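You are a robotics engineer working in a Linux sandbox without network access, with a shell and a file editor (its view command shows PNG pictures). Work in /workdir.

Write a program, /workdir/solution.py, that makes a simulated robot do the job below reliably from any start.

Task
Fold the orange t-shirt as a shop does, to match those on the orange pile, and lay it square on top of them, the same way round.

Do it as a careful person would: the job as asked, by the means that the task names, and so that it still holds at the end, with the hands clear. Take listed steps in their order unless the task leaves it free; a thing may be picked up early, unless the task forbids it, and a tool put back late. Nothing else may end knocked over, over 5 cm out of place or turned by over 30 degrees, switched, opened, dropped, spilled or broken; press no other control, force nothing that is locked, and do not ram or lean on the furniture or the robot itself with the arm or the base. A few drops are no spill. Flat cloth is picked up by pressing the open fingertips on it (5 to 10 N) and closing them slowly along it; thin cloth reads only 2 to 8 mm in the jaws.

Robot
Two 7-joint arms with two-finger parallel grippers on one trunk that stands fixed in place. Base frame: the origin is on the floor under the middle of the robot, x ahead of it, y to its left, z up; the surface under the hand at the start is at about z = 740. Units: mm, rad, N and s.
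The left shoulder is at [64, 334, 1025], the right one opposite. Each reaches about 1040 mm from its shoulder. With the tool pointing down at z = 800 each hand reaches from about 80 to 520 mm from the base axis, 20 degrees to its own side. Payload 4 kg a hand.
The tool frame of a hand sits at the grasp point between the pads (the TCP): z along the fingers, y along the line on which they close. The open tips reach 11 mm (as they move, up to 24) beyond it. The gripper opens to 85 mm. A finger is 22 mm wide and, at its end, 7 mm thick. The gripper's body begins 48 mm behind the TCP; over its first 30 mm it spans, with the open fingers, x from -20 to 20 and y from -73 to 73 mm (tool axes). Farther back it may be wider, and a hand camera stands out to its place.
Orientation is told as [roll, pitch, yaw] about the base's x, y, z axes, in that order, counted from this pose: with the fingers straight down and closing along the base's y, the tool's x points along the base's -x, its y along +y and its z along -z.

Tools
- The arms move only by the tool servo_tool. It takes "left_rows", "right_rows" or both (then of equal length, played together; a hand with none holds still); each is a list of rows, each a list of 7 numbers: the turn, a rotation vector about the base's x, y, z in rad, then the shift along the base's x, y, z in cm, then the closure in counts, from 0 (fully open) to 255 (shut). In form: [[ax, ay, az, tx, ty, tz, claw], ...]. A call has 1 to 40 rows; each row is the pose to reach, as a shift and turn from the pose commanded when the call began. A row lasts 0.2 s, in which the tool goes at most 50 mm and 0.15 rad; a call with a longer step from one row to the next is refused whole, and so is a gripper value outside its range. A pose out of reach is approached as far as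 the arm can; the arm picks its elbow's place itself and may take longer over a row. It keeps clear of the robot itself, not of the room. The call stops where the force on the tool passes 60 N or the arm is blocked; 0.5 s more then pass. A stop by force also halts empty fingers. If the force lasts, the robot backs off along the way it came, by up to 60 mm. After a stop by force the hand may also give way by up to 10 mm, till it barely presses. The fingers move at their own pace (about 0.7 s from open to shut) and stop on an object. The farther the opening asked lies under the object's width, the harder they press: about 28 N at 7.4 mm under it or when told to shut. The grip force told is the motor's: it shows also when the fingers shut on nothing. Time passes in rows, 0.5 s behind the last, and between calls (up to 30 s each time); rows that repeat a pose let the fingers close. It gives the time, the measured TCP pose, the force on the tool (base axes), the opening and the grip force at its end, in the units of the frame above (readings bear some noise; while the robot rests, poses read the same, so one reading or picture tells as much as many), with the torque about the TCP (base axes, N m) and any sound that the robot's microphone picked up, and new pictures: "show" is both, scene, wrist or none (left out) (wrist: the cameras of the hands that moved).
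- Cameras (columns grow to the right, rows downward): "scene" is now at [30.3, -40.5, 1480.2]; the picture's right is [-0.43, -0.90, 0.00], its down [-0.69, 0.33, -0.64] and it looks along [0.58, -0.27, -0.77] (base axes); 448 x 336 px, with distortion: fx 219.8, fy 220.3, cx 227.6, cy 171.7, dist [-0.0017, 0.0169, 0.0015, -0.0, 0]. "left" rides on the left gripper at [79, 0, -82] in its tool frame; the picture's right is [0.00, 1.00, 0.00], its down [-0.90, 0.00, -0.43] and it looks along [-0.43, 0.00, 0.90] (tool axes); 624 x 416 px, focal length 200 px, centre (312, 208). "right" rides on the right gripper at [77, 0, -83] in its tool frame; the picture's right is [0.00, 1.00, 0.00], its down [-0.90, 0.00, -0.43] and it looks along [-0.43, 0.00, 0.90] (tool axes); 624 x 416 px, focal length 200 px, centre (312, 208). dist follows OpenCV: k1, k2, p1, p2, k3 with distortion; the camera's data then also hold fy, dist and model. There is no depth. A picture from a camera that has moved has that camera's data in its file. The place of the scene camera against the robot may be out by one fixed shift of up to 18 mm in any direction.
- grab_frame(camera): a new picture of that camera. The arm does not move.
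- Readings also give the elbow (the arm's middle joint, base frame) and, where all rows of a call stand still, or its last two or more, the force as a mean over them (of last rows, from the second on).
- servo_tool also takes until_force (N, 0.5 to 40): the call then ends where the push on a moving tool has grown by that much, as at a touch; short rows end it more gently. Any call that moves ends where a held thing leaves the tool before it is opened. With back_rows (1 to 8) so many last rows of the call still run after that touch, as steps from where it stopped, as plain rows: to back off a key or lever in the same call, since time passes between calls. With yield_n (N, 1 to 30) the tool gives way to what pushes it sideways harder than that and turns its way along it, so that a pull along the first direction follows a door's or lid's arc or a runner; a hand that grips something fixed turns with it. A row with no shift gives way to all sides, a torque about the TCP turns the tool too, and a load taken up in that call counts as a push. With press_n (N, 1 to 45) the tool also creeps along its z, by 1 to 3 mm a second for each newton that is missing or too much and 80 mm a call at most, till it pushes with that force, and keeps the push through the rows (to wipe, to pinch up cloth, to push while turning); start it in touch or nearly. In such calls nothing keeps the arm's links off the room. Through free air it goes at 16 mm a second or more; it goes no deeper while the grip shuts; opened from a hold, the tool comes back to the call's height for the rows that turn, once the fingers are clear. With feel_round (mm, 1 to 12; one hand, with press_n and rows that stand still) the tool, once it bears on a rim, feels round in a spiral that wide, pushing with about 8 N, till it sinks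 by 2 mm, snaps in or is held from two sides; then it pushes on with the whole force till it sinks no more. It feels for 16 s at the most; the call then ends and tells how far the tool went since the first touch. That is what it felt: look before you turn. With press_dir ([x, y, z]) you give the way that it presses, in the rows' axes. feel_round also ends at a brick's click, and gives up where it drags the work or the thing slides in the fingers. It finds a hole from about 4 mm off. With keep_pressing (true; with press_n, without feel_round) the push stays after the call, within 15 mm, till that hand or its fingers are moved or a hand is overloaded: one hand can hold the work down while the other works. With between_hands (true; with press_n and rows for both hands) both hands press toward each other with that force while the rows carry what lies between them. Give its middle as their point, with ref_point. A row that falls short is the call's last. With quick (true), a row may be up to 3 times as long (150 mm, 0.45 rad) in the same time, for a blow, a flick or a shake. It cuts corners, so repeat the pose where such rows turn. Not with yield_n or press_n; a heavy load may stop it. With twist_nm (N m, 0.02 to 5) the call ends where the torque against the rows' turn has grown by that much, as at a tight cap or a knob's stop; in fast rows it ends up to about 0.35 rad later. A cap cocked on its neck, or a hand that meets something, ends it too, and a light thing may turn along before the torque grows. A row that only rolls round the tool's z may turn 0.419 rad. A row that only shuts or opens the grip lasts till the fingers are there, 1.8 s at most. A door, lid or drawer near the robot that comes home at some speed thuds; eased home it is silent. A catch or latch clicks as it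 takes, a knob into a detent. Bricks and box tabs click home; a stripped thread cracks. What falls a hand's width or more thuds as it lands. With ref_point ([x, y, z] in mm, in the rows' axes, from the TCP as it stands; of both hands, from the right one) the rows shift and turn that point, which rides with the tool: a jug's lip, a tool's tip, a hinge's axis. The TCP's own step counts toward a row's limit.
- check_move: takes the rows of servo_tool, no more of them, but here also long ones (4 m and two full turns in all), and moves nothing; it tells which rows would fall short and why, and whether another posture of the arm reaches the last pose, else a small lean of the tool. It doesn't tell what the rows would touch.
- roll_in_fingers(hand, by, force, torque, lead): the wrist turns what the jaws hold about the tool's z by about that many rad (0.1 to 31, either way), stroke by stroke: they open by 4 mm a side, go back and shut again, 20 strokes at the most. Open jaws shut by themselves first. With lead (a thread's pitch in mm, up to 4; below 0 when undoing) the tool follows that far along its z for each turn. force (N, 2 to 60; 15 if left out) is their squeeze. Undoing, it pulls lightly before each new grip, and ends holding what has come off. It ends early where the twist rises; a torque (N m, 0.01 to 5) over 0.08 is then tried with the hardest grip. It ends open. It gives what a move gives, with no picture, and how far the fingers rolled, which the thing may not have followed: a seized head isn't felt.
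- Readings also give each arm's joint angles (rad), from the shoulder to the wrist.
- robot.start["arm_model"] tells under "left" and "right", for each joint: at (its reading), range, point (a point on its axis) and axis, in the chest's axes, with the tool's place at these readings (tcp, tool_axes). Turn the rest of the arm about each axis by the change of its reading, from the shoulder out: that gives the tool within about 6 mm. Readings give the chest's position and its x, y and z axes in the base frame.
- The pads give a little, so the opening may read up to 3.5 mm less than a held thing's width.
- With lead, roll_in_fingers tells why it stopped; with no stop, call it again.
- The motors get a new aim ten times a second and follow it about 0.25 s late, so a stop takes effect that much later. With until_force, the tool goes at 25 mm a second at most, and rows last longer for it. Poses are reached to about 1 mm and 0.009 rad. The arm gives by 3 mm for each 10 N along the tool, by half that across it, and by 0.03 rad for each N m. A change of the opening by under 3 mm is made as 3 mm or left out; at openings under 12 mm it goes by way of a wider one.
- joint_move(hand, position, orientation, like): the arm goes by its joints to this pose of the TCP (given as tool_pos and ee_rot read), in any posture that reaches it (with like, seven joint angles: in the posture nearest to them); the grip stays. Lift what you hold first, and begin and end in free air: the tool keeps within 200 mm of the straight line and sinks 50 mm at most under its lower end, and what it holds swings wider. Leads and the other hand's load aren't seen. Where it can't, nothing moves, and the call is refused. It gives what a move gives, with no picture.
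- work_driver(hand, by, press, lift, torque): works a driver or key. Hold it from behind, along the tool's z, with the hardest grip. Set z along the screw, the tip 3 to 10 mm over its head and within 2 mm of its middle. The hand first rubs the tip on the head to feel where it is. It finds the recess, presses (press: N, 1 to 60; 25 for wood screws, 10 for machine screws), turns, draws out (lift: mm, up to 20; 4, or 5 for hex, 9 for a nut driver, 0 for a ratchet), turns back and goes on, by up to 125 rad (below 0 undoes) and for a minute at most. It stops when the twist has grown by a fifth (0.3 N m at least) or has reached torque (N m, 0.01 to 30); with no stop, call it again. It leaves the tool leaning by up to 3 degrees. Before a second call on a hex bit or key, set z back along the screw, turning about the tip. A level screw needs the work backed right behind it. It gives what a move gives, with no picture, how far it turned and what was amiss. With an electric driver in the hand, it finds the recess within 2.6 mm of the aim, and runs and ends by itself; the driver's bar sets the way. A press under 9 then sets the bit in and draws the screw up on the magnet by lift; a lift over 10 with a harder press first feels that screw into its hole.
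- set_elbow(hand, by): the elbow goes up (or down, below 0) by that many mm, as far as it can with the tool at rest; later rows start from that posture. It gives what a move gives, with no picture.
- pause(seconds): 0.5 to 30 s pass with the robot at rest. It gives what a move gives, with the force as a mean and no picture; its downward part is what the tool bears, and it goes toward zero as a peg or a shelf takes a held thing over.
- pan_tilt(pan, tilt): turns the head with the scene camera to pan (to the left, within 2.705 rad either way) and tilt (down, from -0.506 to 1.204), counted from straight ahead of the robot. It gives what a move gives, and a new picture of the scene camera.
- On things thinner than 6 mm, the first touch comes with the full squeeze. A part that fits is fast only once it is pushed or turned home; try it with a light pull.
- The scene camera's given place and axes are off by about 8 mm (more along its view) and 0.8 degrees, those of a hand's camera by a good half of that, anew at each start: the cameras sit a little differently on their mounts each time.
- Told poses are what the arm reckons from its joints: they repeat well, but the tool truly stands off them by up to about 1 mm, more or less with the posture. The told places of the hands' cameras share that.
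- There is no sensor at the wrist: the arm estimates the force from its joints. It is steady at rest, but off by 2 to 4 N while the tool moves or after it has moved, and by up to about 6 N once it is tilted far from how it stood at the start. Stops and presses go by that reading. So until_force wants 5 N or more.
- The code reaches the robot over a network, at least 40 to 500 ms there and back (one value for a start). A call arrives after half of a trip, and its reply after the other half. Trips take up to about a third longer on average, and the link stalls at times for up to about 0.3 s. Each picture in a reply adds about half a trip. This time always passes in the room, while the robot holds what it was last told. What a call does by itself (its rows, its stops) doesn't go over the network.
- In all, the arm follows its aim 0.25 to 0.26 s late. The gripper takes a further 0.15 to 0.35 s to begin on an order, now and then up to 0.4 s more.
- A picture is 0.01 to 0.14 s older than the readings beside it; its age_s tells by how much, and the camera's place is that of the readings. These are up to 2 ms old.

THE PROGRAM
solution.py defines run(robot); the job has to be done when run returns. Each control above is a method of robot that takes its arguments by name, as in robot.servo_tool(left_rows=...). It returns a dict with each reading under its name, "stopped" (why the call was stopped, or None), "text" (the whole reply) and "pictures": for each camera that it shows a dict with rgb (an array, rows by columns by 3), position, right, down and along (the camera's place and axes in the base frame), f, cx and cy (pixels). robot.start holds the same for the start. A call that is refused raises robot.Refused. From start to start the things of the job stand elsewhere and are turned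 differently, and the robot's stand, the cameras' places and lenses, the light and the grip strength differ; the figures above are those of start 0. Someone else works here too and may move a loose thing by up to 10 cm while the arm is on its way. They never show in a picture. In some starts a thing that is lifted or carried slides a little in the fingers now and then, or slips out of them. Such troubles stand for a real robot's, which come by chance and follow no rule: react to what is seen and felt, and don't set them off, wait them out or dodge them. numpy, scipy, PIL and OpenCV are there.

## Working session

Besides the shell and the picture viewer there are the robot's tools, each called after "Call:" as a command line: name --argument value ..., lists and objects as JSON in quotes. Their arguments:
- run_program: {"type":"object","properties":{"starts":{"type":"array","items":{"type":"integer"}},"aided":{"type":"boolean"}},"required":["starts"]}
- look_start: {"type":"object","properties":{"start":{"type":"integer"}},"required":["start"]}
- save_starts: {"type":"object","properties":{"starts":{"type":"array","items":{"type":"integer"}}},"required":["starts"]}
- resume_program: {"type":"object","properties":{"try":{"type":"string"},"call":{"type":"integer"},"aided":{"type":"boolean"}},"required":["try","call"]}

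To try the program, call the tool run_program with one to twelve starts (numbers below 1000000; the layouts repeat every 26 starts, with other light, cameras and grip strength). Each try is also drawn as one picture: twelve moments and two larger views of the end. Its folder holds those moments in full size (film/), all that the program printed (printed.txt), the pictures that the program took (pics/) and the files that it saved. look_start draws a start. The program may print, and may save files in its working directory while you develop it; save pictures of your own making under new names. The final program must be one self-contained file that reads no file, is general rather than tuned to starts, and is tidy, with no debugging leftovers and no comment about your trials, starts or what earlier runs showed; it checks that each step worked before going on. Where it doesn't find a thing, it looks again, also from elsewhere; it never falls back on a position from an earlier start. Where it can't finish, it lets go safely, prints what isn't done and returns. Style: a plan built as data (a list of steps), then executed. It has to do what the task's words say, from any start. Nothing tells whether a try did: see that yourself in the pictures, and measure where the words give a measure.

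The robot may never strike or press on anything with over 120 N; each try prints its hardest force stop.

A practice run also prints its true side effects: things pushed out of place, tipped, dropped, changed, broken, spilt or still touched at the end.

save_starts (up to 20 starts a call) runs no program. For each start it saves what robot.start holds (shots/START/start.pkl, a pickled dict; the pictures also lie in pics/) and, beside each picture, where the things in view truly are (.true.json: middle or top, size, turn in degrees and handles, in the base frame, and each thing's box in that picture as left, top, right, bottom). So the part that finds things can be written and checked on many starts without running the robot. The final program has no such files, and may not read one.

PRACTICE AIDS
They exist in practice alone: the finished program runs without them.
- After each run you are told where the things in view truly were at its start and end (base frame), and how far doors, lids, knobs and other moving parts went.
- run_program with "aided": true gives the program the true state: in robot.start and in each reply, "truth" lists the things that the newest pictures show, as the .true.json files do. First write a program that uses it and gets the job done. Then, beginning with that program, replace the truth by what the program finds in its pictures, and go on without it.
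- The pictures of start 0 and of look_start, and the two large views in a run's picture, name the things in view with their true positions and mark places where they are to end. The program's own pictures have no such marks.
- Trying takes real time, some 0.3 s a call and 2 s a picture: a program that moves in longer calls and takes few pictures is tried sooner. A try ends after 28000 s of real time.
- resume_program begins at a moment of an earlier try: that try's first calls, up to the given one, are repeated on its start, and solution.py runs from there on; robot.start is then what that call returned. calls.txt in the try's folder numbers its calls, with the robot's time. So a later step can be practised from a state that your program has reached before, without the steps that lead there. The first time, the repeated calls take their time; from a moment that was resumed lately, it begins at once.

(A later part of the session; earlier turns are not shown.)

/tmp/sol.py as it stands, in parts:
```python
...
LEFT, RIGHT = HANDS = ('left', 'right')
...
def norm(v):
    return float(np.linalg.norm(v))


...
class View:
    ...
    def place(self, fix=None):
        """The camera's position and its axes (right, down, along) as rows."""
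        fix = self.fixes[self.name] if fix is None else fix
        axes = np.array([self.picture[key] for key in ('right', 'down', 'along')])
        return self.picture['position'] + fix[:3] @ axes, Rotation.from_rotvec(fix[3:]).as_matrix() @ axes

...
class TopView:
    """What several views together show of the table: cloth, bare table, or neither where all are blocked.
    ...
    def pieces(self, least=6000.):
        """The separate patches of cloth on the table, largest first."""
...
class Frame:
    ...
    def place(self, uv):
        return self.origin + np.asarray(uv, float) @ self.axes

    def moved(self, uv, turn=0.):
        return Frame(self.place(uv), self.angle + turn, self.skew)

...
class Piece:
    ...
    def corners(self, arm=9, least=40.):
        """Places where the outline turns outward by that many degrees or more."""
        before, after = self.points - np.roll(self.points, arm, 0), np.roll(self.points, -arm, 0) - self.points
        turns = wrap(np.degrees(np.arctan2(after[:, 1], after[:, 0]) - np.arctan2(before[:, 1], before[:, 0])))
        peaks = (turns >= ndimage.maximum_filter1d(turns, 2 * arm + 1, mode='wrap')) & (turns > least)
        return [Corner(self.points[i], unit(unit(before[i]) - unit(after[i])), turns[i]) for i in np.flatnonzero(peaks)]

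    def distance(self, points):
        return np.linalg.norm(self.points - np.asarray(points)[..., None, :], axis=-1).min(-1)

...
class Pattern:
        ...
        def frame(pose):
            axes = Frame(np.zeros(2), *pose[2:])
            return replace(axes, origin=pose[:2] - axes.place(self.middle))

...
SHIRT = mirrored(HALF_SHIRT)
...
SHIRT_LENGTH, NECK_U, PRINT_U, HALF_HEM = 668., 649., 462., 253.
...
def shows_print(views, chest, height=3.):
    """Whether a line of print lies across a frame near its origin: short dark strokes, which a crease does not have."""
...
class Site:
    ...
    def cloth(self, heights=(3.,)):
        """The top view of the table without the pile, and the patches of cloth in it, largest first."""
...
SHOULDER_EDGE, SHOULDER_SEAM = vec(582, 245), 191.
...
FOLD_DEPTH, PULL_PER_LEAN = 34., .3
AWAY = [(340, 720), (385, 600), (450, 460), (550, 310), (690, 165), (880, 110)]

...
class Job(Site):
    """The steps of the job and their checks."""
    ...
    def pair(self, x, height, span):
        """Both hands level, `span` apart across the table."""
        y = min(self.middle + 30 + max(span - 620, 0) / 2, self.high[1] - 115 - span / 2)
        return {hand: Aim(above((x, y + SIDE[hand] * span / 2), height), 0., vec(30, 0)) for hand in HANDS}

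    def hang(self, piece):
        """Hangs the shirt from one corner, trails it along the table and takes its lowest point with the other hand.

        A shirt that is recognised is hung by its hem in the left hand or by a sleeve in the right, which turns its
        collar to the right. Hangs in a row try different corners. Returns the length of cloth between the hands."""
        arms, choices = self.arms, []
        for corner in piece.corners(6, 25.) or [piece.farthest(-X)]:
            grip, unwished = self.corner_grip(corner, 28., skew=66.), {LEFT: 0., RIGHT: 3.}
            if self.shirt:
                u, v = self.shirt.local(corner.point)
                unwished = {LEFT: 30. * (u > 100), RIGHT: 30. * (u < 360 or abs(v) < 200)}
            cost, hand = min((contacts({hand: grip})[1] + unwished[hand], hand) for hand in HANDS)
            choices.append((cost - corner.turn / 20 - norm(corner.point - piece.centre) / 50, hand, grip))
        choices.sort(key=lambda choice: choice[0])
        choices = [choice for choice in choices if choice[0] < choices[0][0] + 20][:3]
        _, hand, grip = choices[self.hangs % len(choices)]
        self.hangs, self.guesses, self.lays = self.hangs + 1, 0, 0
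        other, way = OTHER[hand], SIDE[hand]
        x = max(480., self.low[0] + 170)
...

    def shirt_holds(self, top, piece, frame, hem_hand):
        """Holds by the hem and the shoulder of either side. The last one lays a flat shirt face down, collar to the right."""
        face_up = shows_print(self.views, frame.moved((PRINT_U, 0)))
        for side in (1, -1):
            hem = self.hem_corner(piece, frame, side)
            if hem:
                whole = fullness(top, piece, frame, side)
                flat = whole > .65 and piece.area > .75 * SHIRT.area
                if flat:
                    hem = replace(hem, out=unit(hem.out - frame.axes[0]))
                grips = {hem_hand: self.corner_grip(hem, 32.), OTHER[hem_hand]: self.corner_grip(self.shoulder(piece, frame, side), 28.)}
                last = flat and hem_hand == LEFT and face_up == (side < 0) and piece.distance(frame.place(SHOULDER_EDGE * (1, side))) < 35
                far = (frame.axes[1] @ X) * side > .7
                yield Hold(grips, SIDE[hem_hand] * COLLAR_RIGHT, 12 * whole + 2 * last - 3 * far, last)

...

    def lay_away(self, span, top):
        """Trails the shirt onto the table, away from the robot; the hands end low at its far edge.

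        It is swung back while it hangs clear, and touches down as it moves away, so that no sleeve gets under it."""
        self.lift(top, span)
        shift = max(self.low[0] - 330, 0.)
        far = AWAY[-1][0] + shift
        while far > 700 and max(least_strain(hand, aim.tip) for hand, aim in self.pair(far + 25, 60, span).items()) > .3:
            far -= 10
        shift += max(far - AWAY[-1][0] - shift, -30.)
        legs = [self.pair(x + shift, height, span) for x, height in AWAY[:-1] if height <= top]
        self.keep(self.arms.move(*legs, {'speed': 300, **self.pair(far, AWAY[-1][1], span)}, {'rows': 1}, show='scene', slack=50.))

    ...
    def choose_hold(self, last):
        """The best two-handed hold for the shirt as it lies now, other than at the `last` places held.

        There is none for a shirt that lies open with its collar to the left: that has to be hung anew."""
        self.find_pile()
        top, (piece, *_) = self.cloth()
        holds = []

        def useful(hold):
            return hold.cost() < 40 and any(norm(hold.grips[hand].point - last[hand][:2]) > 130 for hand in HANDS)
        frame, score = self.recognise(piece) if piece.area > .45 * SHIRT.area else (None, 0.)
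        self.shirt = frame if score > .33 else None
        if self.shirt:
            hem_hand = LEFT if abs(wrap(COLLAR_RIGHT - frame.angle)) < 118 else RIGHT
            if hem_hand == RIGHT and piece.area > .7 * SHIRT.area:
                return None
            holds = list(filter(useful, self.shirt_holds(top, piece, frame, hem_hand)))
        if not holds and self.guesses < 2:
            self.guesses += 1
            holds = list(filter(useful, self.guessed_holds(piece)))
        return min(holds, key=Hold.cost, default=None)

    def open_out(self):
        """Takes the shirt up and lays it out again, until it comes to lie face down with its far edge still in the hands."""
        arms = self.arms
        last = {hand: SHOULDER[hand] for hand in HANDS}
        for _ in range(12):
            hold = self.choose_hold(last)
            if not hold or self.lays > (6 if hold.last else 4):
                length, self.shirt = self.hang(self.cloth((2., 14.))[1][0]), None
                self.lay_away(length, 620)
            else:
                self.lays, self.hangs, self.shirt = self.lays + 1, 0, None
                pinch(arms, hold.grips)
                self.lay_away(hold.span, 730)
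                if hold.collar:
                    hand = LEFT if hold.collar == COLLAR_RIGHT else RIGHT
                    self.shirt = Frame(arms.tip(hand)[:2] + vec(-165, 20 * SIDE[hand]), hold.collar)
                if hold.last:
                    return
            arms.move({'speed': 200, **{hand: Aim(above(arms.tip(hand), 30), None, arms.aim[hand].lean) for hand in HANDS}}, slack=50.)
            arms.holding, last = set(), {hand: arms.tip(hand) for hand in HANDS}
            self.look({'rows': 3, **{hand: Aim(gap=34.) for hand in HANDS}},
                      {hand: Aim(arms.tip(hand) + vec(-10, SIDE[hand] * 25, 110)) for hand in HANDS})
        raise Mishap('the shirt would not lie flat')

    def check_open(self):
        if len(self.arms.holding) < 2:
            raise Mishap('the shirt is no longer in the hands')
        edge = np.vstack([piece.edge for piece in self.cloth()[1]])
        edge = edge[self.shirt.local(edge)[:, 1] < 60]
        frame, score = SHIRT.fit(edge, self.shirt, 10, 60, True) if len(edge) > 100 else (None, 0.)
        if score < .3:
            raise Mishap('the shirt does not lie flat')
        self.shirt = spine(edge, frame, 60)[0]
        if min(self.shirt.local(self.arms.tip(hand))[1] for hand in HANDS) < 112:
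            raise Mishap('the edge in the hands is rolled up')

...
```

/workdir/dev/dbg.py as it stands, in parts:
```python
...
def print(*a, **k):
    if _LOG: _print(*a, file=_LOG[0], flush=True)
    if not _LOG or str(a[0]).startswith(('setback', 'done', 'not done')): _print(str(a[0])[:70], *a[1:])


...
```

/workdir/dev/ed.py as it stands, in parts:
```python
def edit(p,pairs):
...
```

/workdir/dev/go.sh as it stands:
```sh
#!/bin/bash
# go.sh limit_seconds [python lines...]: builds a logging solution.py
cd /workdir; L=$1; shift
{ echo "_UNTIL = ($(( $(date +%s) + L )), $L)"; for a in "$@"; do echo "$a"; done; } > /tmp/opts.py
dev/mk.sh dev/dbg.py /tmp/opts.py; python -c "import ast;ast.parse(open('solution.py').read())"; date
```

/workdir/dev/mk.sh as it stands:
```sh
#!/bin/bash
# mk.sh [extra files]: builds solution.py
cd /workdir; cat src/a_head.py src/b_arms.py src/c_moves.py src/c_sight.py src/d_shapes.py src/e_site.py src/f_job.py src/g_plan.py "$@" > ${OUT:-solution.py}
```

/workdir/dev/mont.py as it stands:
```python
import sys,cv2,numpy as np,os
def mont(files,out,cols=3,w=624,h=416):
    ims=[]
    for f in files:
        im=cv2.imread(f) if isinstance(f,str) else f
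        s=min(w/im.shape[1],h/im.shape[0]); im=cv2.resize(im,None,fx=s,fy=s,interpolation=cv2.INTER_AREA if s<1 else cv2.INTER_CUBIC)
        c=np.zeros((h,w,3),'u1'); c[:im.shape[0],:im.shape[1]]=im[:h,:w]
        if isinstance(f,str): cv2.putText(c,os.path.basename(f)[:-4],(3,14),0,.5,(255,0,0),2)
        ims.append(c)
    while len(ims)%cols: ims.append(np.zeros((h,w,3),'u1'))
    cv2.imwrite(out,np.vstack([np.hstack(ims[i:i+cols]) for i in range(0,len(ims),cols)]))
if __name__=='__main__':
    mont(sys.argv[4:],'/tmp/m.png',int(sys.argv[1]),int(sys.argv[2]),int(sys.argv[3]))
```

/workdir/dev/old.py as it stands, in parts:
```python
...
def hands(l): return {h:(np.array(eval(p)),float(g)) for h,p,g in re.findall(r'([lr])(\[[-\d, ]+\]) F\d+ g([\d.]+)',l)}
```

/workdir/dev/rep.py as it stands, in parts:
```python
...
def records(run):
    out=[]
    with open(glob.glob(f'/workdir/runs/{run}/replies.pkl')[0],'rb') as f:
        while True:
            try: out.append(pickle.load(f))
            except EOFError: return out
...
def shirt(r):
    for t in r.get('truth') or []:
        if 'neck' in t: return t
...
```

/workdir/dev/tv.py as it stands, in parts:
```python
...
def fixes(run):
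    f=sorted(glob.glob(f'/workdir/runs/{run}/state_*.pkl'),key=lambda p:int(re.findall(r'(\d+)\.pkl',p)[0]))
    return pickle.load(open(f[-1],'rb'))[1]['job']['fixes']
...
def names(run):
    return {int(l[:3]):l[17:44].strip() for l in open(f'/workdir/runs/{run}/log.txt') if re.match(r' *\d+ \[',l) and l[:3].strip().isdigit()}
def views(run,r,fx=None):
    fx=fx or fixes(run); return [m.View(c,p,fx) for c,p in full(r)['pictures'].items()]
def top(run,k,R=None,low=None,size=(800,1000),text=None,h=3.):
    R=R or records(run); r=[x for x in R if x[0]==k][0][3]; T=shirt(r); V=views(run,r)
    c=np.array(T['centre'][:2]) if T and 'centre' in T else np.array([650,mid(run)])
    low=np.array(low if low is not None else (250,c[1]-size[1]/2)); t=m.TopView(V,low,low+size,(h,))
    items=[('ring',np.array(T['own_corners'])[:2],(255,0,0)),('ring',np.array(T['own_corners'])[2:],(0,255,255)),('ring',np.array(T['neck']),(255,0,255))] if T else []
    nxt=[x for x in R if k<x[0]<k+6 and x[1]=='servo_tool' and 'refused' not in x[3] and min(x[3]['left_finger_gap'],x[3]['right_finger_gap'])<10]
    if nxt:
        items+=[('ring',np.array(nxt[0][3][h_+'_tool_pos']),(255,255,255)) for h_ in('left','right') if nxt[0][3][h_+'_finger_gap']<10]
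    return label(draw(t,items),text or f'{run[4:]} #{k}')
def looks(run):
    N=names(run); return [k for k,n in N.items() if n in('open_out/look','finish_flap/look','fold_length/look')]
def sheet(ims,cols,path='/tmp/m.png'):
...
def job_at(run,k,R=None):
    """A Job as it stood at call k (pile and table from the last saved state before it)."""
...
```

View /tmp/m.png

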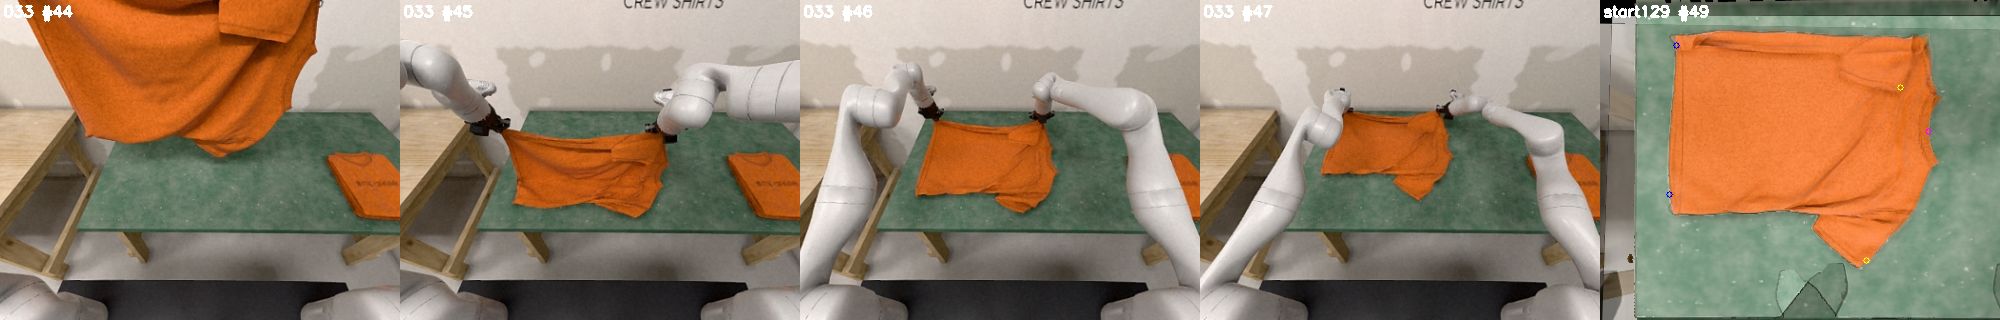

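```bash
cd /workdir; ls runs | cut -c1-3 | uniq -c | tail -14; cat dev/rep.py | head -40; cat dev/seq.py
```

```text
      1 020
      1 021
      1 022
      1 023
     12 024
      1 025
     12 026
     12 027
     12 028
     12 029
     12 030
     12 031
      1 032
      1 033
"""Offline replay of a recorded run."""
import sys,pickle,glob,cv2,numpy as np,importlib.util,os,io,contextlib
sys.path.insert(0,'/workdir/dev')
from mont import mont
def records(run):
    out=[]
    with open(glob.glob(f'/workdir/runs/{run}/replies.pkl')[0],'rb') as f:
        while True:
            try: out.append(pickle.load(f))
            except EOFError: return out
def full(r):
    r=dict(r); r['pictures']={c:{k:(cv2.imdecode(v,1) if k=='rgb' else v) for k,v in p.items()} for c,p in r.get('pictures',{}).items()}; return r
def module(path):
    sp=importlib.util.spec_from_file_location('sol',path); m=importlib.util.module_from_spec(sp); sys.modules['sol']=m; sp.loader.exec_module(m); return m
class Refused(Exception): pass
class End(BaseException): pass
class Replay:
    Refused=Refused; offline=True
    def __init__(s,run): s.R=records(run); s.i=0; s.start=full(s.R[0][3])
    def __getattr__(s,name):
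        def call(**kw):
            s.i+=1
            if s.i>=len(s.R) or s.R[s.i][1]!=name: raise End
            r=s.R[s.i][3]
            if 'refused' in r: raise Refused(r['refused'])
            return full(r)
        return call
def shirt(r):
    for t in r.get('truth') or []:
        if 'neck' in t: return t
def draw(t,items=(),px_=2.5):
    num=0;den=1e-6
    for v in t.views:
        w,rgb,c,tb=v.from_above(t.grid,v.rgb,v.cloth,v.table); w=(w*(c+tb+.01*(rgb.sum(-1)>0)))**2; num=num+rgb*w[...,None]; den=den+w
    im=(num/(den[...,None]+1e-12))[:,:,::-1].astype('u1').copy()
    def px(p): return np.round((np.atleast_2d(p)[:,:2]-t.low)/px_)[:,::-1].astype(np.int32)
    for kind,p,col in items:
        if kind=='poly': cv2.polylines(im,[px(p)],True,col,1)
        if kind=='dots':
            for q in px(p): im[np.clip(q[1],0,im.shape[0]-1),np.clip(q[0],0,im.shape[1]-1)]=col
"""seq.py runs: the sequence of holds in each run."""
import sys,re
for run in sys.argv[1:]:
    out=[];f=[];p='';hand=None;last=0
    for l in open(f'/workdir/runs/{run}/log.txt'):
        w=l.split()
        if re.match(r' *\d+ \[',l):
            last=int(w[0])
            if 'hang/pinch' in l and hand is None:
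                mm=re.search(r' ([lr])\[',l[20:]); hand=mm.group(1) if mm else None
        elif 'shows_print' in l: p='P' if w[2]=='True' else '-'
        elif 'fullness' in l: f.append(float(w[2]))
        elif 'choose_hold' in l:
            c='N' if w[2]=='None' else w[3].replace('.0','')
            out.append(f"[{p}{'%.0f'%(100*max(f)) if f else ''}>{c}{'!' if 'last=True' in l else ''}]"); f=[];p=''
        elif '. hang' in l: out.append(f'H{hand}#{last}'); hand=None
        elif '== step 4' in l: out.append('OK'); f=[];p=''
        elif 'setback' in l: out.append('X'); f=[];p='';hand=None
        elif l.startswith('done'): out.append('DONE')
    print(run.replace('start',''),' '.join(out))
```

```bash
cd /workdir; cat > dev/twist.py <<'EOF'
"""twist.py runs: at each look of open_out, how far the true hem corners lie inside the outline."""
import sys; sys.path.insert(0,'/workdir/dev')
from tv import *
for run in sys.argv[1:]:
    R=records(run); N=names(run); out=[]; fx=fixes(run); log=open(f'/workdir/runs/{run}/log.txt').read().split('\n')
    ev={}; last=0
    for l in log:
        if re.match(r' *\d+ \[',l): last=int(l[:3])
        elif 'setback' in l and 'no longer' not in l: ev.setdefault(last,[]).append('X')
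        elif '== step 4' in l: ev.setdefault(last,[]).append('OK')
    for k,_,_,r in R:
        n=N.get(k,''); T=shirt(r) if 'refused' not in r else None
        if n=='open_out/hang' and r.get('pictures') and T:
            h='left' if r['left_finger_gap']<12 else 'right'; d=np.linalg.norm(np.array(T['own_corners'])-r[h+'_tool_pos'],axis=1)
            out.append('H%s(%s%.0f)'%(h[0],'hhss'[d.argmin()],d.min()))
        if n=='open_out/look' and T:
            V=views(run,r,fx); P=m.TopView(V,(200,-700),(1250,1000)).pieces(); c=np.array(T['own_corners'])[:2,:2]
            P=min(P,key=lambda p:p.distance(c).sum()); cs=P.corners(6,35.); near=c[c[:,0].argmin()]
            out.append('%.0f'%min(np.linalg.norm(q.point-near) for q in cs))
        out+=ev.get(k,[])
    print(run.replace('start',''),' '.join(out),flush=True)
EOF
OMP_NUM_THREADS=1 python dev/twist.py $(ls runs | grep -E '^02[6-9]') 2>&1 | cut -c1-200
```

```text
026_0 Hl(h27) 85 X Hl(s250) 71 162 X Hl(h226) 190
026_12 Hl(h31) 92 23 X 21 X 49 X 70
026_13 Hl(h26) 176 1 2 17 35 31 36 54 80
026_17 Hl(h29) 7 X 2 9 X 20 X 50
026_19 Hl(h27) 112 17 101 81 79 100 X
026_20 Hl(h30) 80 14 7 16 Hl(s273) 7 10
026_21 Hl(h30) 101 6 X 26 X 38 OK X
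026_3 Hl(h27) 89 6 20 27 36 44 52 51
026_4 Hl(s157) 123 38 130 54 Hl(h48) 40 59
026_6 Hl(h27) 10 9 X Hl(s158) 87 4 31
026_7 Hl(h26) 66 174 Hl(s37) 131 29 7 3
026_8 Hl(h34) 116 17 2 12 24 27 35 47
027_0 Hl(h33) 79 1 OK X X X X
027_12 Hl(h20) 103 6 12 31 OK X
027_13 Hl(h26) 115 10 OK X X X
027_17 Hl(h27) 8 2 16 OK X X X X X X X X
027_19 Hl(h28) 110 26 11 15 OK X
027_20 Hl(h27) 130 18 11 13 OK X X X X X X X
027_21 Hl(h37) 116 26 X 12 OK
027_3 Hl(h34) 118 13 Hl(h23) 32 X Hl(s229) 93 Hl(s228) 53 78 107
027_4 Hl(s156) 149 Hl(s21) 131 6 33 40 80 78 88 Hl(s36)
027_6 Hl(h34) 137 3 OK X X
027_7 Hl(h35) 136 X OK X X X X X
027_8 Hl(h25) 134 3 OK X X X
028_1 Hl(h34) 86 4 OK X X Hl(h207) 61 61 2 27 26 Hl(s68) 100
028_11 Hl(h26) 10 13 36 OK
028_14 Hl(h28) 93 31 OK X X Hl(s87) 52 150 Hl(s263) 97 253 246 Hl(s45) X Hl(s212)
028_15 Hl(h39) 103 4 OK
028_2 Hl(h28) 117 10 OK
028_25 Hl(h17) 104 4 OK
028_29 Hl(h31) 97 9 X 13 X 50 X 79 Hl(h87) 80 105 92 112 122 151 176 174 Hr(s228) 144
028_30 Hl(h144) 11 17 38 OK X X X X X X X X
028_43 Hl(h25) 8 10 23 OK
028_46 Hl(h18) 235 0 OK X
028_5 Hl(h26) 124 15 OK X X Hl(s213) 2 22 25 14 OK
028_9 Hl(h29) 84 5 X 14 OK X X Hl(s167) 27 Hl(h41) 33 21 OK
029_10 Hl(h29) 81 13 OK
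029_18 Hl(h27) 75 8 OK
029_22 X Hl(s31) 3 7 OK
029_23 Hl(h38) 95 24 OK
029_24 Hl(h38) 108 11 OK
029_26 Hl(h29) 81 30 OK X X 6 25 OK
029_33 Hl(h27) 110 24 OK
029_34 Hl(h27) 135 3 OK
029_38 Hl(h26) 88 38 OK
029_39 Hl(h28) 86 26 OK
029_42 Hl(h28) 108 19 OK X
029_45 Hl(h31) 91 9 OK
```

```bash
cd /workdir; python dev/seq.py $(ls runs | grep -E '^03[01]') | cut -c1-260; grep -h setback runs/03[01]*/printed.txt | grep -v "no longer" | sort | uniq -c
```

```text
030_104 [>N] Hl#13 [-75>-90] [P88>-90!] OK DONE
030_105 [>N] Hl#13 [-85>-90] [P99>-90!] X [-83>-90] [P94>-90!] OK DONE
030_106 [>N] Hl#13 [-65>-90] [P96>-90!] OK DONE
030_107 [>N] Hl#12 [-80>-90] [P>N] Hr#29 [-97>-90] [P97>-90!] OK DONE
030_108 [>N] X [>N] Hl#33 [-91>N] Hl#47 [>-90] [>N] Hl#73 [P87>90] [-91>0] X [>N] Hl#105 [-74>0] [-61>-90] [P>None] [-78>-90] [-86>-90] [-81>-90] X [>N] Hl#189 [-98>90]
030_109 [>N] Hl#15 [-83>-90] [P100>-90!] OK DONE
030_110 [>N] Hl#23 [-100>-90] [->N] X [>N] Hl#54 [-55>90] [>N] Hl#80 [-84>90] [P100>90] [-100>90] [P99>0] [P59>-90] [-94>-90] X [>N] Hl#140 [->-90] [-80>-90] [P91>-90] [->N] Hr#173 [-99>-90] [P91>-90!] OK
030_111 [>N] Hl#12 [-87>-90] [P96>-90!] OK DONE
030_112 [>N] Hl#18 [-92>-90] [P96>-90!] OK DONE
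030_113 [>N] Hl#12 [-87>-90] [P100>-90!] OK DONE
030_114 [>N] Hl#13 [-65>-90] [P70>-90!] OK X X [-59>-90] [P100>-90] [-84>-90] [P75>-90!] X X [-94>-90] Hr#80 [-48>-90] [-56>-90] [P86>-90] [-75>-90] [-77>-90] [-71>-90] Hr#123 [-86>-90] [-97>-90] [P75>-90!] X X [-87>-90]
030_115 [>N] Hl#23 [-74>-90] [-96>-90] [P100>-90!] OK X X [>N] Hl#74 [->90] [->None] [P93>0] [P72>-90] [-97>-90] [P97>-90!] OK DONE
031_116 [>N] Hl#12 [-84>-90] [P99>-90!] OK DONE
031_117 [>N] Hl#12 [P87>-90] [P93>-90!] OK DONE
031_118 [>N] Hl#14 [-89>-90] [P>None] [-74>-90] [P81>-90!] X X [-81>-90] [P72>-90!] X X [-72>-90] Hl#75 [-92>-90] [P67>-90!] X X [-84>-90] [P81>-90!] X X [-64>-90] [P65>-90!] X X [->None] Hl#137 [-42>-90] [->N] Hl#153 [>-90] [-51>N] Hl#170 [P65>-90] [-80>-90] 
031_119 [>N] Hl#13 [-87>-90] [P>None] [-71>-90] [P90>-90!] OK DONE
031_120 [>N] Hl#12 [-84>-90] [P>None] [-61>-90] [P99>-90!] OK DONE
031_121 [>N] Hl#25 [-75>-90] [-99>-90] [P100>-90!] OK X X [-62>-90] [P>None] [-97>-90] Hl#89 [->-90] [P100>-90!] OK DONE
031_123 [>N] Hl#12 [-84>-90] [P99>-90!] OK DONE
031_124 [>N] X [>N] Hl#20 [-87>-90] [P93>-90!] OK DONE
031_125 [>N] Hl#12 [-84>-90] [P99>-90!] OK DONE
031_126 [>N] X [>N] Hl#22 [-94>-90] [P97>-90!] OK DONE
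031_127 [>N] Hl#13 [-72>-90] [P93>-90!] OK DONE
031_129 [>N] Hl#13 [-74>-90] [P96>-90!] X X [-91>-90] [P78>-90!] X X [-94>-90] [P77>-90!] X X [-84>-90] Hl#74 [-38>-90] [P61>-90] [-62>-90] [P86>-90!] X X [-56>-90] [-72>-90] Hl#119 [-84>-90] [->None] [P84>-90] [>N] Hr#152 [>N] Hl#163 [>90] [-43>N]
      1 setback: the edge in the hands is rolled up
      1 setback: the folded shirt is not the size of those on the pile
      1 setback: the left hand got no cloth
      1 setback: the left hand has no cloth in it
      2 setback: the near corner of the hem is not in sight
      3 setback: the right hand fell short of its place
      1 setback: the right hand got no cloth
      1 setback: the right hand has no cloth in it
     10 setback: the shirt does not lie flat
      1 setback: the shirt lies face up
      2 setback: the shoulders are folded in too far
      1 setback: the sides are not folded in straight
```

```bash
cd /workdir; python dev/tv.py 030_start114:75,85,91,98,104,110,116,127,134,140,147 031_start118:18,27,34,41; grep -E "hang/pinch|open_out/hang" runs/030_start114/log.txt | cut -c1-120 | tail -12
```

```text
 75 [2911|297.1] hang/pinch                  r[855, -210, 846] F3 g46.1  
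 76 [2943|300.6] hang/pinch                  r[840, -192, 789] F3 g4.1  
 77 [2998|305.6] open_out/hang               l[415, 848, 1150] F3 g85.3 r[465, 385, 1591] F7 g2.4  
 78 [3055|309.9] open_out/hang               l[386, 630, 1150] F1 g85.3 r[480, -230, 964] F4 g2.4  pic
 79 [3086|313.2] hang/pinch                  l[437, 382, 840] F4 g46.3  
 80 [3122|317.0] hang/pinch                  l[448, 362, 787] F2 g2.4  
118 [4437|477.9] hang/pinch                  r[728, -221, 842] F1 g46.3  
119 [4460|481.4] hang/pinch                  r[723, -199, 787] F2 g2.8  
120 [4505|486.3] open_out/hang               l[417, 849, 1149] F3 g85.3 r[465, 384, 1591] F6 g2.4  
121 [4545|490.6] open_out/hang               l[386, 630, 1149] F3 g85.3 r[480, -230, 964] F3 g2.4  pic
122 [4572|494.5] hang/pinch                  l[499, 350, 841] F3 g46.3  
123 [4600|497.8] hang/pinch                  l[501, 327, 787] F3 g2.8  
```

View /tmp/m.png

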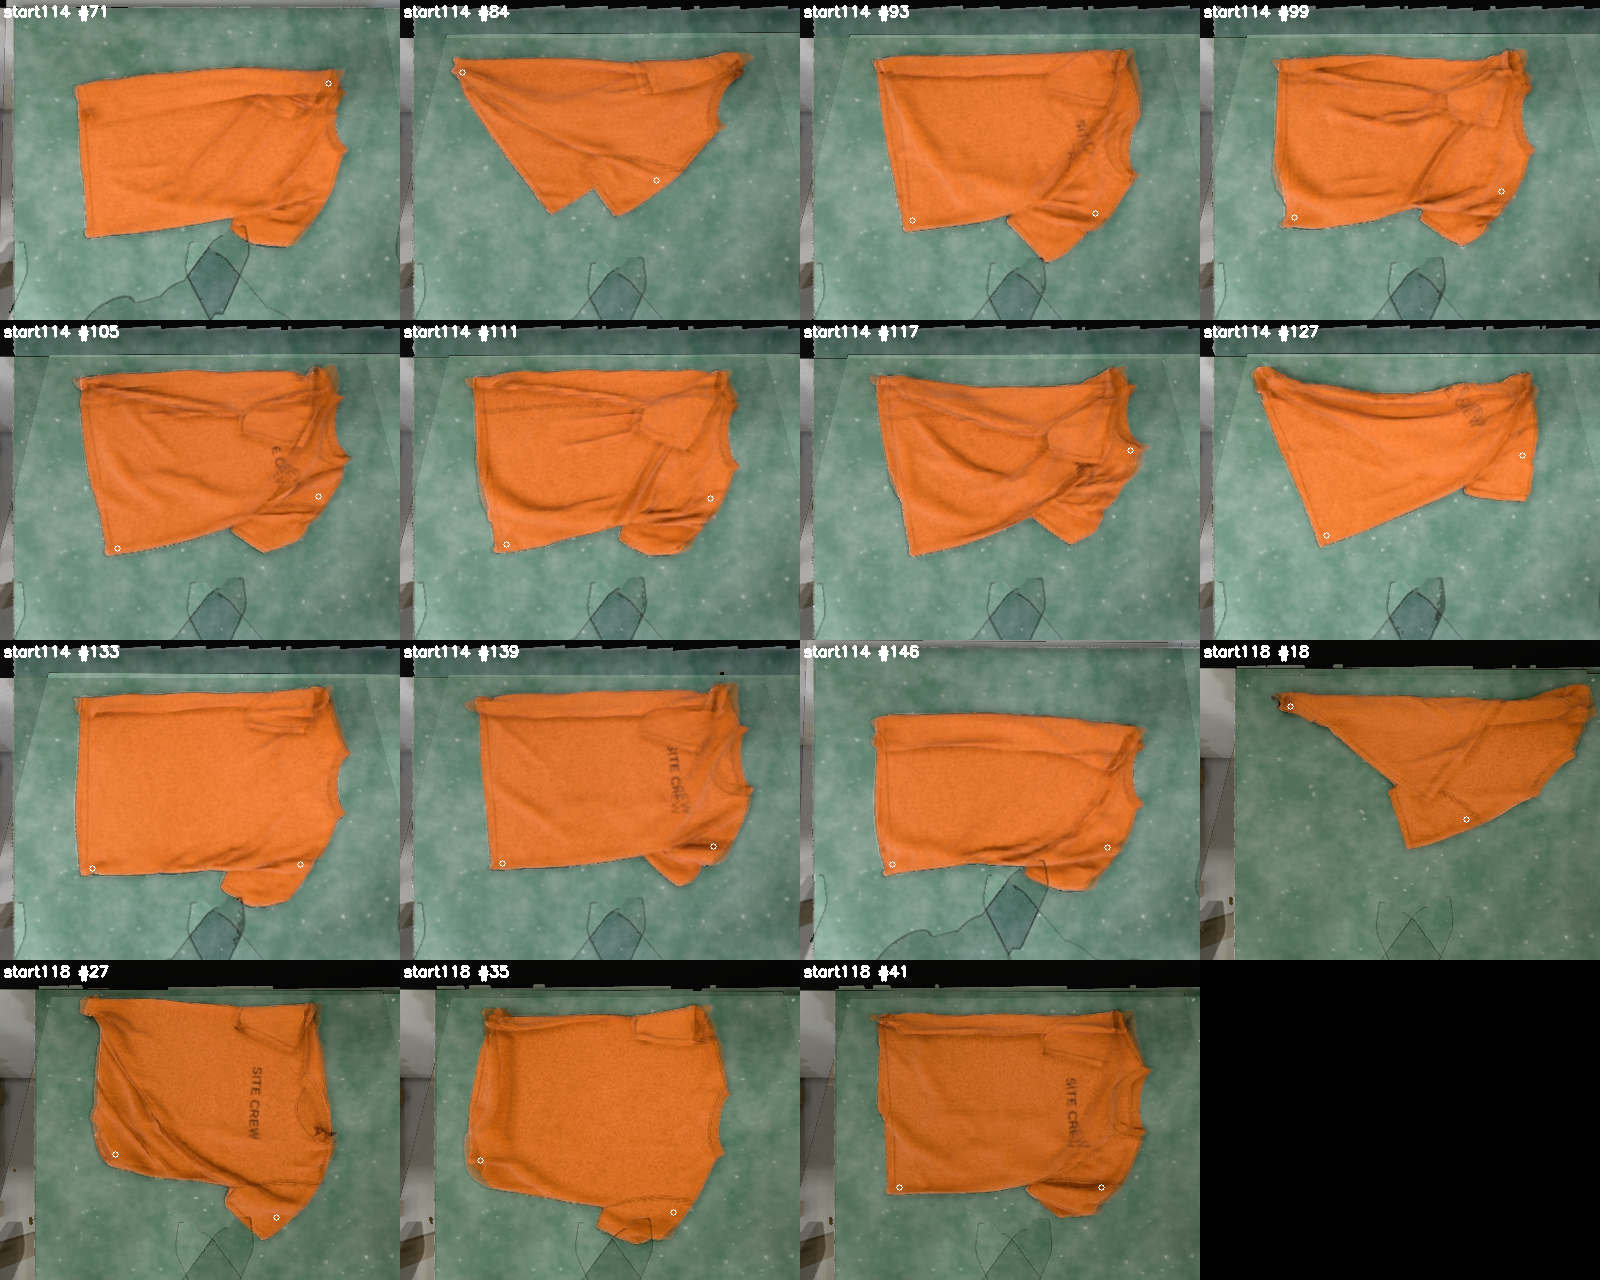

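```bash
cd /workdir; for r in 124 126; do grep -B9 -A2 -m1 "setback" runs/031_start$r/log.txt | cut -c1-130; done; cat > /tmp/a.py <<'EOF'
import sys; sys.path.insert(0,'/workdir/dev')
from tv import *
for run in sys.argv[1:]:
    R=records(run); N=names(run); out=[]
    for k in [k for k,n in N.items() if n=='open_out/look'][:12]:
        j=job_at(run,k,R); out.append('%.2f'%(j.cloth()[1][0].area/m.SHIRT.area))
    print(run,*out,flush=True)
EOF
OMP_NUM_THREADS=1 python /tmp/a.py 030_start114 030_start107 031_start117 031_start118 031_start119 031_start121 031_start129
```

```text
      . fit (Fr(414,-916,-0.6) 0.721) 
      . find_pile True Fr(414,-916,-0.6)
      . choose_hold None 
  6 [  44| 29.2] hang/pinch                  r[326, -605, 841] F2 g46.2  
  7 [  84| 32.2] hang/pinch                  r[348, -596, 788] F2 g0.0  
  8 [ 101| 33.7] hang/pinch                  r[333, -603, 838] F0 g58.1  
  9 [ 159| 36.7] hang/pinch                  r[360, -592, 788] F1 g0.0  
 10 [ 187| 38.1] hang/pinch                  r[339, -600, 835] F1 g72.8  
 11 [ 251| 41.1] hang/pinch                  r[373, -587, 788] F1 g0.0  
setback: the right hand got no cloth
 12 [ 286| 42.9] _run_code/let_go            l[536, 186, 1151] F1 g85.3 r[373, -587, 787] F1 g40.1  
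 13 [ 332| 45.6] let_go/look                 l[536, 186, 1151] F2 g85.3 r[536, -373, 1151] F2 g85.3  pic
      . find_pile True Fr(415,-810,-0.7)
      . choose_hold None 
  6 [  44| 29.9] open_out/hang               r[416, -946, 1150] F4 g85.2  
  7 [  48| 33.3] hang/pinch                  l[307, -520, 836] F3 g46.4  
  8 [  97| 37.0] hang/pinch                  l[332, -514, 789] F3 g0.0  
  9 [ 140| 39.2] hang/pinch                  l[317, -520, 841] F3 g58.0  
 10 [ 221| 42.9] hang/pinch                  l[344, -512, 789] F2 g0.0  
 11 [ 252| 44.3] hang/pinch                  l[324, -522, 847] F2 g72.1  
 12 [ 338| 47.4] hang/pinch                  l[358, -508, 789] F2 g0.0  
setback: the left hand got no cloth
 13 [ 398| 50.0] _run_code/let_go            l[358, -509, 788] F2 g40.0 r[414, -947, 1149] F3 g85.2  
 14 [ 448| 54.0] let_go/look                 l[536, 289, 1151] F2 g85.2 r[536, -271, 1150] F2 g85.2  pic
030_start114 0.51 0.84 0.69 0.85 0.85 0.57 0.79 0.75 0.76 0.77 0.67 0.60
030_start107 0.50 0.87 0.65 0.90
031_start117 0.52 0.91
031_start118 0.50 0.80 0.87 0.85 0.82 0.71 0.88 0.81 0.75 0.45 0.63 0.39
031_start119 0.67 0.79 0.87 0.82
031_start121 0.53 0.74 0.90 0.70 0.79 0.59 0.96
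031_start129 0.57 0.86 0.83 0.86 0.56 0.80 0.75 0.77 0.73 0.64 0.78 0.68
```

```bash
cd /workdir; OMP_NUM_THREADS=1 python dev/end.py 031_start116 031_start117 031_start119 031_start120 031_start121 031_start123 031_start124 031_start125 031_start126 031_start127
```

```text
031_start116  88 outline [-182, -145] [179, 153] size [361, 298]
031_start117  80 outline [-186, -143] [179, 154] size [365, 297]
031_start119  94 outline [-186, -144] [193, 147] size [380, 292]
031_start120  96 outline [-188, -150] [192, 151] size [380, 301]
031_start121  193 outline [-186, -148] [183, 152] size [369, 301]
031_start123  87 outline [-187, -144] [171, 156] size [358, 300]
031_start124  94 outline [-180, -160] [183, 149] size [363, 309]
031_start125  80 outline [-186, -147] [191, 149] size [377, 296]
031_start126  93 outline [-186, -148] [184, 147] size [369, 295]
031_start127  80 outline [-184, -148] [181, 156] size [365, 304]
```

View /tmp/m.png

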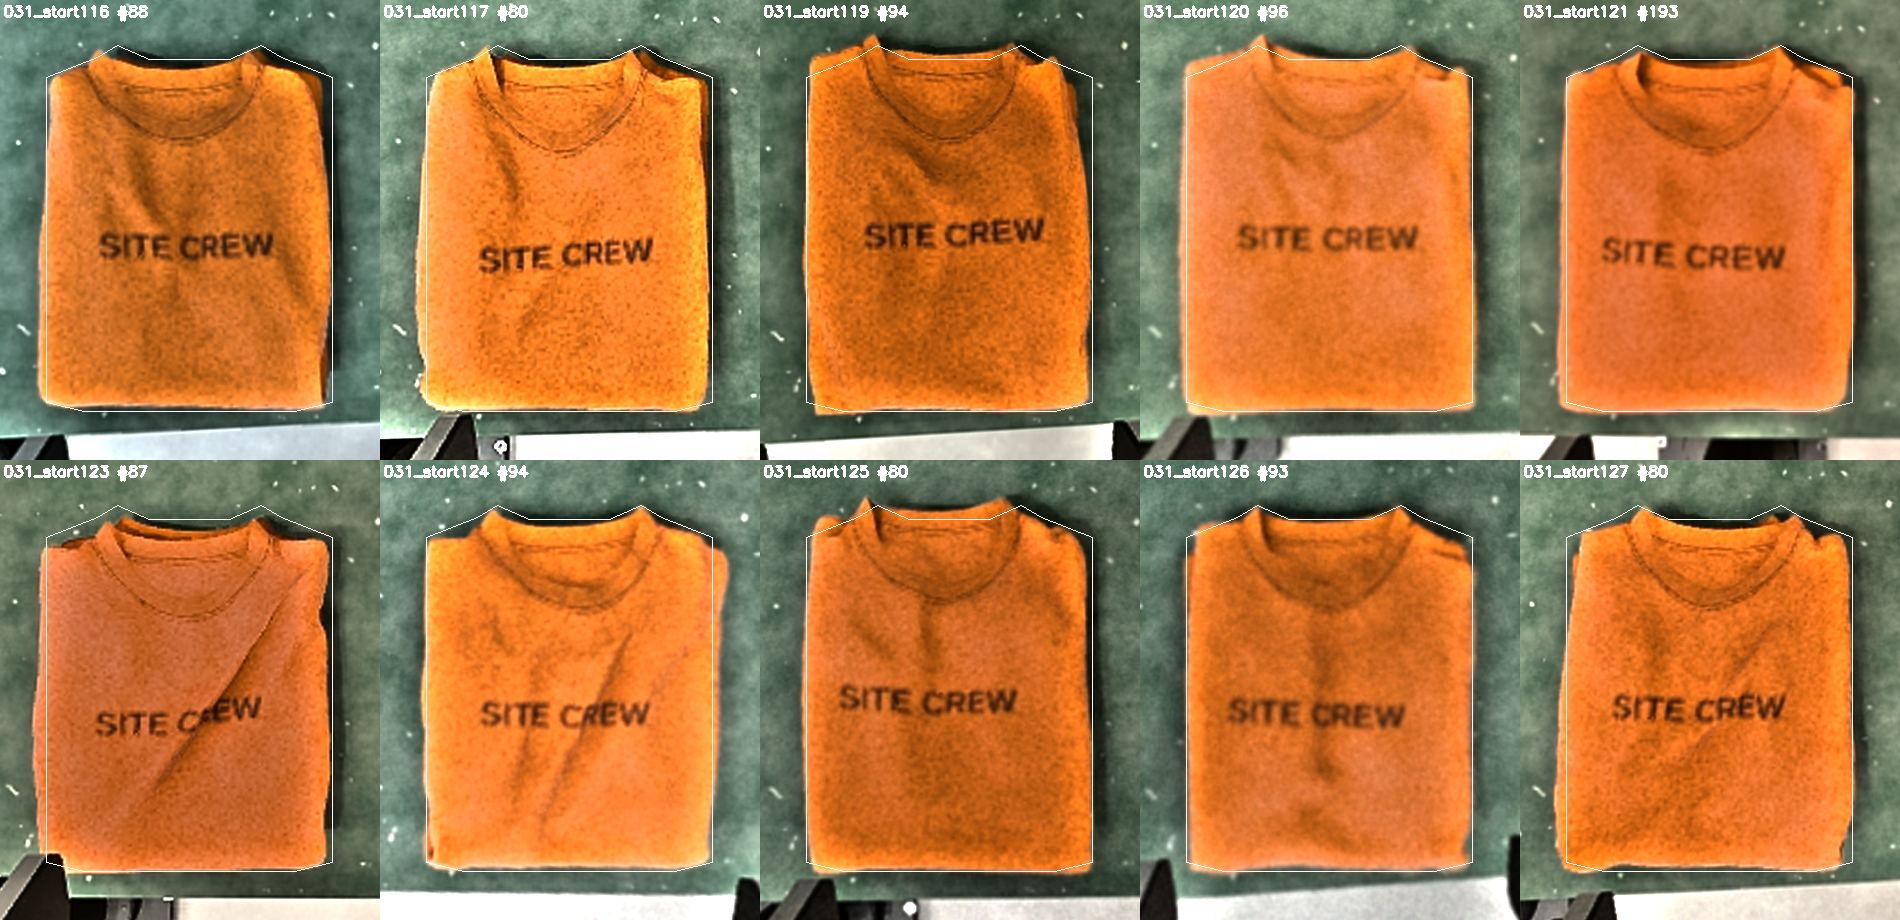

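```bash
cd /workdir; cat dev/ed.py; python - <<'EOF'
import sys; sys.path.insert(0,'dev')
from ed import edit
edit('f_job',[
("AWAY = [(340, 720), (385, 600), (450, 460), (550, 310), (690, 165), (880, 110)]",
 "AWAY = [(340, 720), (385, 600), (450, 460), (550, 310), (690, 165)]\nIN_REACH, DRAWN_TAUT = 880., 960."),
("""        A shirt that is recognised is hung by its hem in the left hand or by a sleeve in the right, which turns its
        collar to the right. Hangs in a row try different corners. Returns the length of cloth between the hands.\"\"\"""",
"""        A shirt that is recognised is hung by a sleeve in the right hand, which untwists it and turns its collar to the
        right, or else by its hem in the left. Hangs in a row try different corners. Returns the length between the hands.\"\"\""""),
("unwished = {LEFT: 30. * (u > 100), RIGHT: 30. * (u < 360 or abs(v) < 200)}",
 "unwished = {LEFT: 22. + 30. * (u > 100), RIGHT: 50. * (u < 420 or abs(v) < 275)}"),
("flat = whole > .65 and piece.area > .75 * SHIRT.area\n                if flat:\n",
 "if whole > .65 and piece.area > .75 * SHIRT.area:\n"),
("last = flat and hem_hand == LEFT and face_up == (side < 0) and piece.distance(frame.place(SHOULDER_EDGE * (1, side))) < 35",
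 "flat = whole > .87 and piece.area > .75 * SHIRT.area and piece.distance(frame.place(SHOULDER_EDGE * (1, side))) < 35\n                last = flat and hem_hand == LEFT and face_up == (side < 0)"),
("    def shirt_holds(self, top, piece, frame, hem_hand):","    def shirt_holds(self, top, piece, frame, hem_hand, face_up):"),
("        face_up = shows_print(self.views, frame.moved((PRINT_U, 0)))\n        for side in (1, -1):","        for side in (1, -1):"),
("def lay_away(self, span, top):","def lay_away(self, span, top, reach):"),
("        far = AWAY[-1][0] + shift\n","        far = min(reach + shift, self.high[0] - 15)\n"),
("        shift += max(far - AWAY[-1][0] - shift, -30.)\n","        shift += np.clip(far - IN_REACH - shift, -30., 0.)\n"),
("for x, height in AWAY[:-1] if height <= top]","for x, height in AWAY if height <= top]"),
("**self.pair(far, AWAY[-1][1], span)}","**self.pair(far, 110, span)}"),
("        There is none for a shirt that lies open with its collar to the left: that has to be hung anew.\"\"\"",
 "        There is none for a shirt that lies open with its collar to the left, or face up with a pleat in it:\n        laying it over again would only twist it more, so it has to be hung anew.\"\"\""),
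("""            if hem_hand == RIGHT and piece.area > .7 * SHIRT.area:
                return None
            holds = list(filter(useful, self.shirt_holds(top, piece, frame, hem_hand)))
""","""            face_up = shows_print(self.views, frame.moved((PRINT_U, 0)))
            holds = list(filter(useful, self.shirt_holds(top, piece, frame, hem_hand, face_up)))
            if piece.area > .72 * SHIRT.area and (face_up or hem_hand == RIGHT):
                return next((hold for hold in holds if hold.last), None)
"""),
("self.lay_away(length, 620)","self.lay_away(length, 620, IN_REACH)"),
("self.lay_away(hold.span, 730)","self.lay_away(hold.span, 730, DRAWN_TAUT)"),
])
EOF
sed -n '/def shirt_holds/,/def lift/p' src/f_job.py; OUT=/tmp/sol.py dev/mk.sh; OMP_NUM_THREADS=1 python dev/mock.py 0 3 4 20 2>&1 | tail -8 | cut -c1-200
```

```text
def edit(p,pairs):
    p='/workdir/src/'+p+'.py'; s=open(p).read()
    for a,b in pairs:
        if isinstance(a,tuple):
            i=s.index(a[0]); j=s.index(a[1],i) if a[1] else len(s); s=s[:i]+b+s[j:]
        else:
            assert a in s,(p,a); s=s.replace(a,b)
    open(p,'w').write(s)
    def shirt_holds(self, top, piece, frame, hem_hand, face_up):
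        """Holds by the hem and the shoulder of either side. The last one lays a flat shirt face down, collar to the right."""
        for side in (1, -1):
            hem = self.hem_corner(piece, frame, side)
            if hem:
                whole = fullness(top, piece, frame, side)
                if whole > .65 and piece.area > .75 * SHIRT.area:
                    hem = replace(hem, out=unit(hem.out - frame.axes[0]))
                grips = {hem_hand: self.corner_grip(hem, 32.), OTHER[hem_hand]: self.corner_grip(self.shoulder(piece, frame, side), 28.)}
                flat = whole > .87 and piece.area > .75 * SHIRT.area and piece.distance(frame.place(SHOULDER_EDGE * (1, side))) < 35
                last = flat and hem_hand == LEFT and face_up == (side < 0)
                far = (frame.axes[1] @ X) * side > .7
                yield Hold(grips, SIDE[hem_hand] * COLLAR_RIGHT, 12 * whole + 2 * last - 3 * far, last)

    def lift(self, height, span):
   MOCK look_at_pile/look wall 2 [ 398. -305.  891.] elbow [ 129. -341. 1440.] wrist [ 351. -352. 1218.] q [-0.09  0.17 -0.01  2.19 -0.24  0.67  0.26]
   MOCK put_pile_back/straighten_pile/carry_pile/slide_pile near 24 [342. -39. 814.] [695. -42. 813.] links ((19), (8)) q [ 0.8  0.6 -0.3  1.8  0.4  0.7 -1.4] [ 0.6  1.1  0.5  0.8 -0.4  1.3 -0.3]
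   MOCK put_pile_back/push_pile/slide_pile wall 14 [ 409. -261.  885.] elbow [ 198. -330. 1422.] wrist [ 420. -364. 1202.] q [ 0.04  0.33  0.18  2.02 -0.46  0.93 -1.14]
== layout 20 (416, -912)
done
   sim 287 s, cpu 17 s, elbows 10 calls 80 [None, '-90.0 -6', '-90.0 -14']
   MOCK fold_length/pinch near 15 [ 390. -390.  819.] [ 640. -395.  817.] links ((19), (5)) q [ 1.1  1.1 -0.4  1.   0.7  0.8 -0.8] [-0.1  0.7  0.2  1.5 -0.4  0.8  0.9]
   MOCK put_pile_back/straighten_pile/carry_pile/slide_pile near 69 [ 341. -267.  815.] [ 702. -265.  817.] links ((18), (7)) q [ 1.1  1.  -0.1  1.   0.1  1.1 -1.2] [ 0.4  0.9  0.6  1.3 -0.6  0.9  0.3
```

```bash
cd /workdir; cat > /tmp/force.py <<'EOF'
_ch = Job.choose_hold
_forced = []
def _choose(job, last):
    hold = _ch(job, last)
    if hold and hold.last and not _forced:
        _forced.append(1); print('      FORCED'); return None
    return hold
Job.choose_hold = _choose
EOF
dev/go.sh 5400 "$(cat /tmp/force.py)"; cp -r src /tmp/src_034
```

```text
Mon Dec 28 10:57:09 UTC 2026
```

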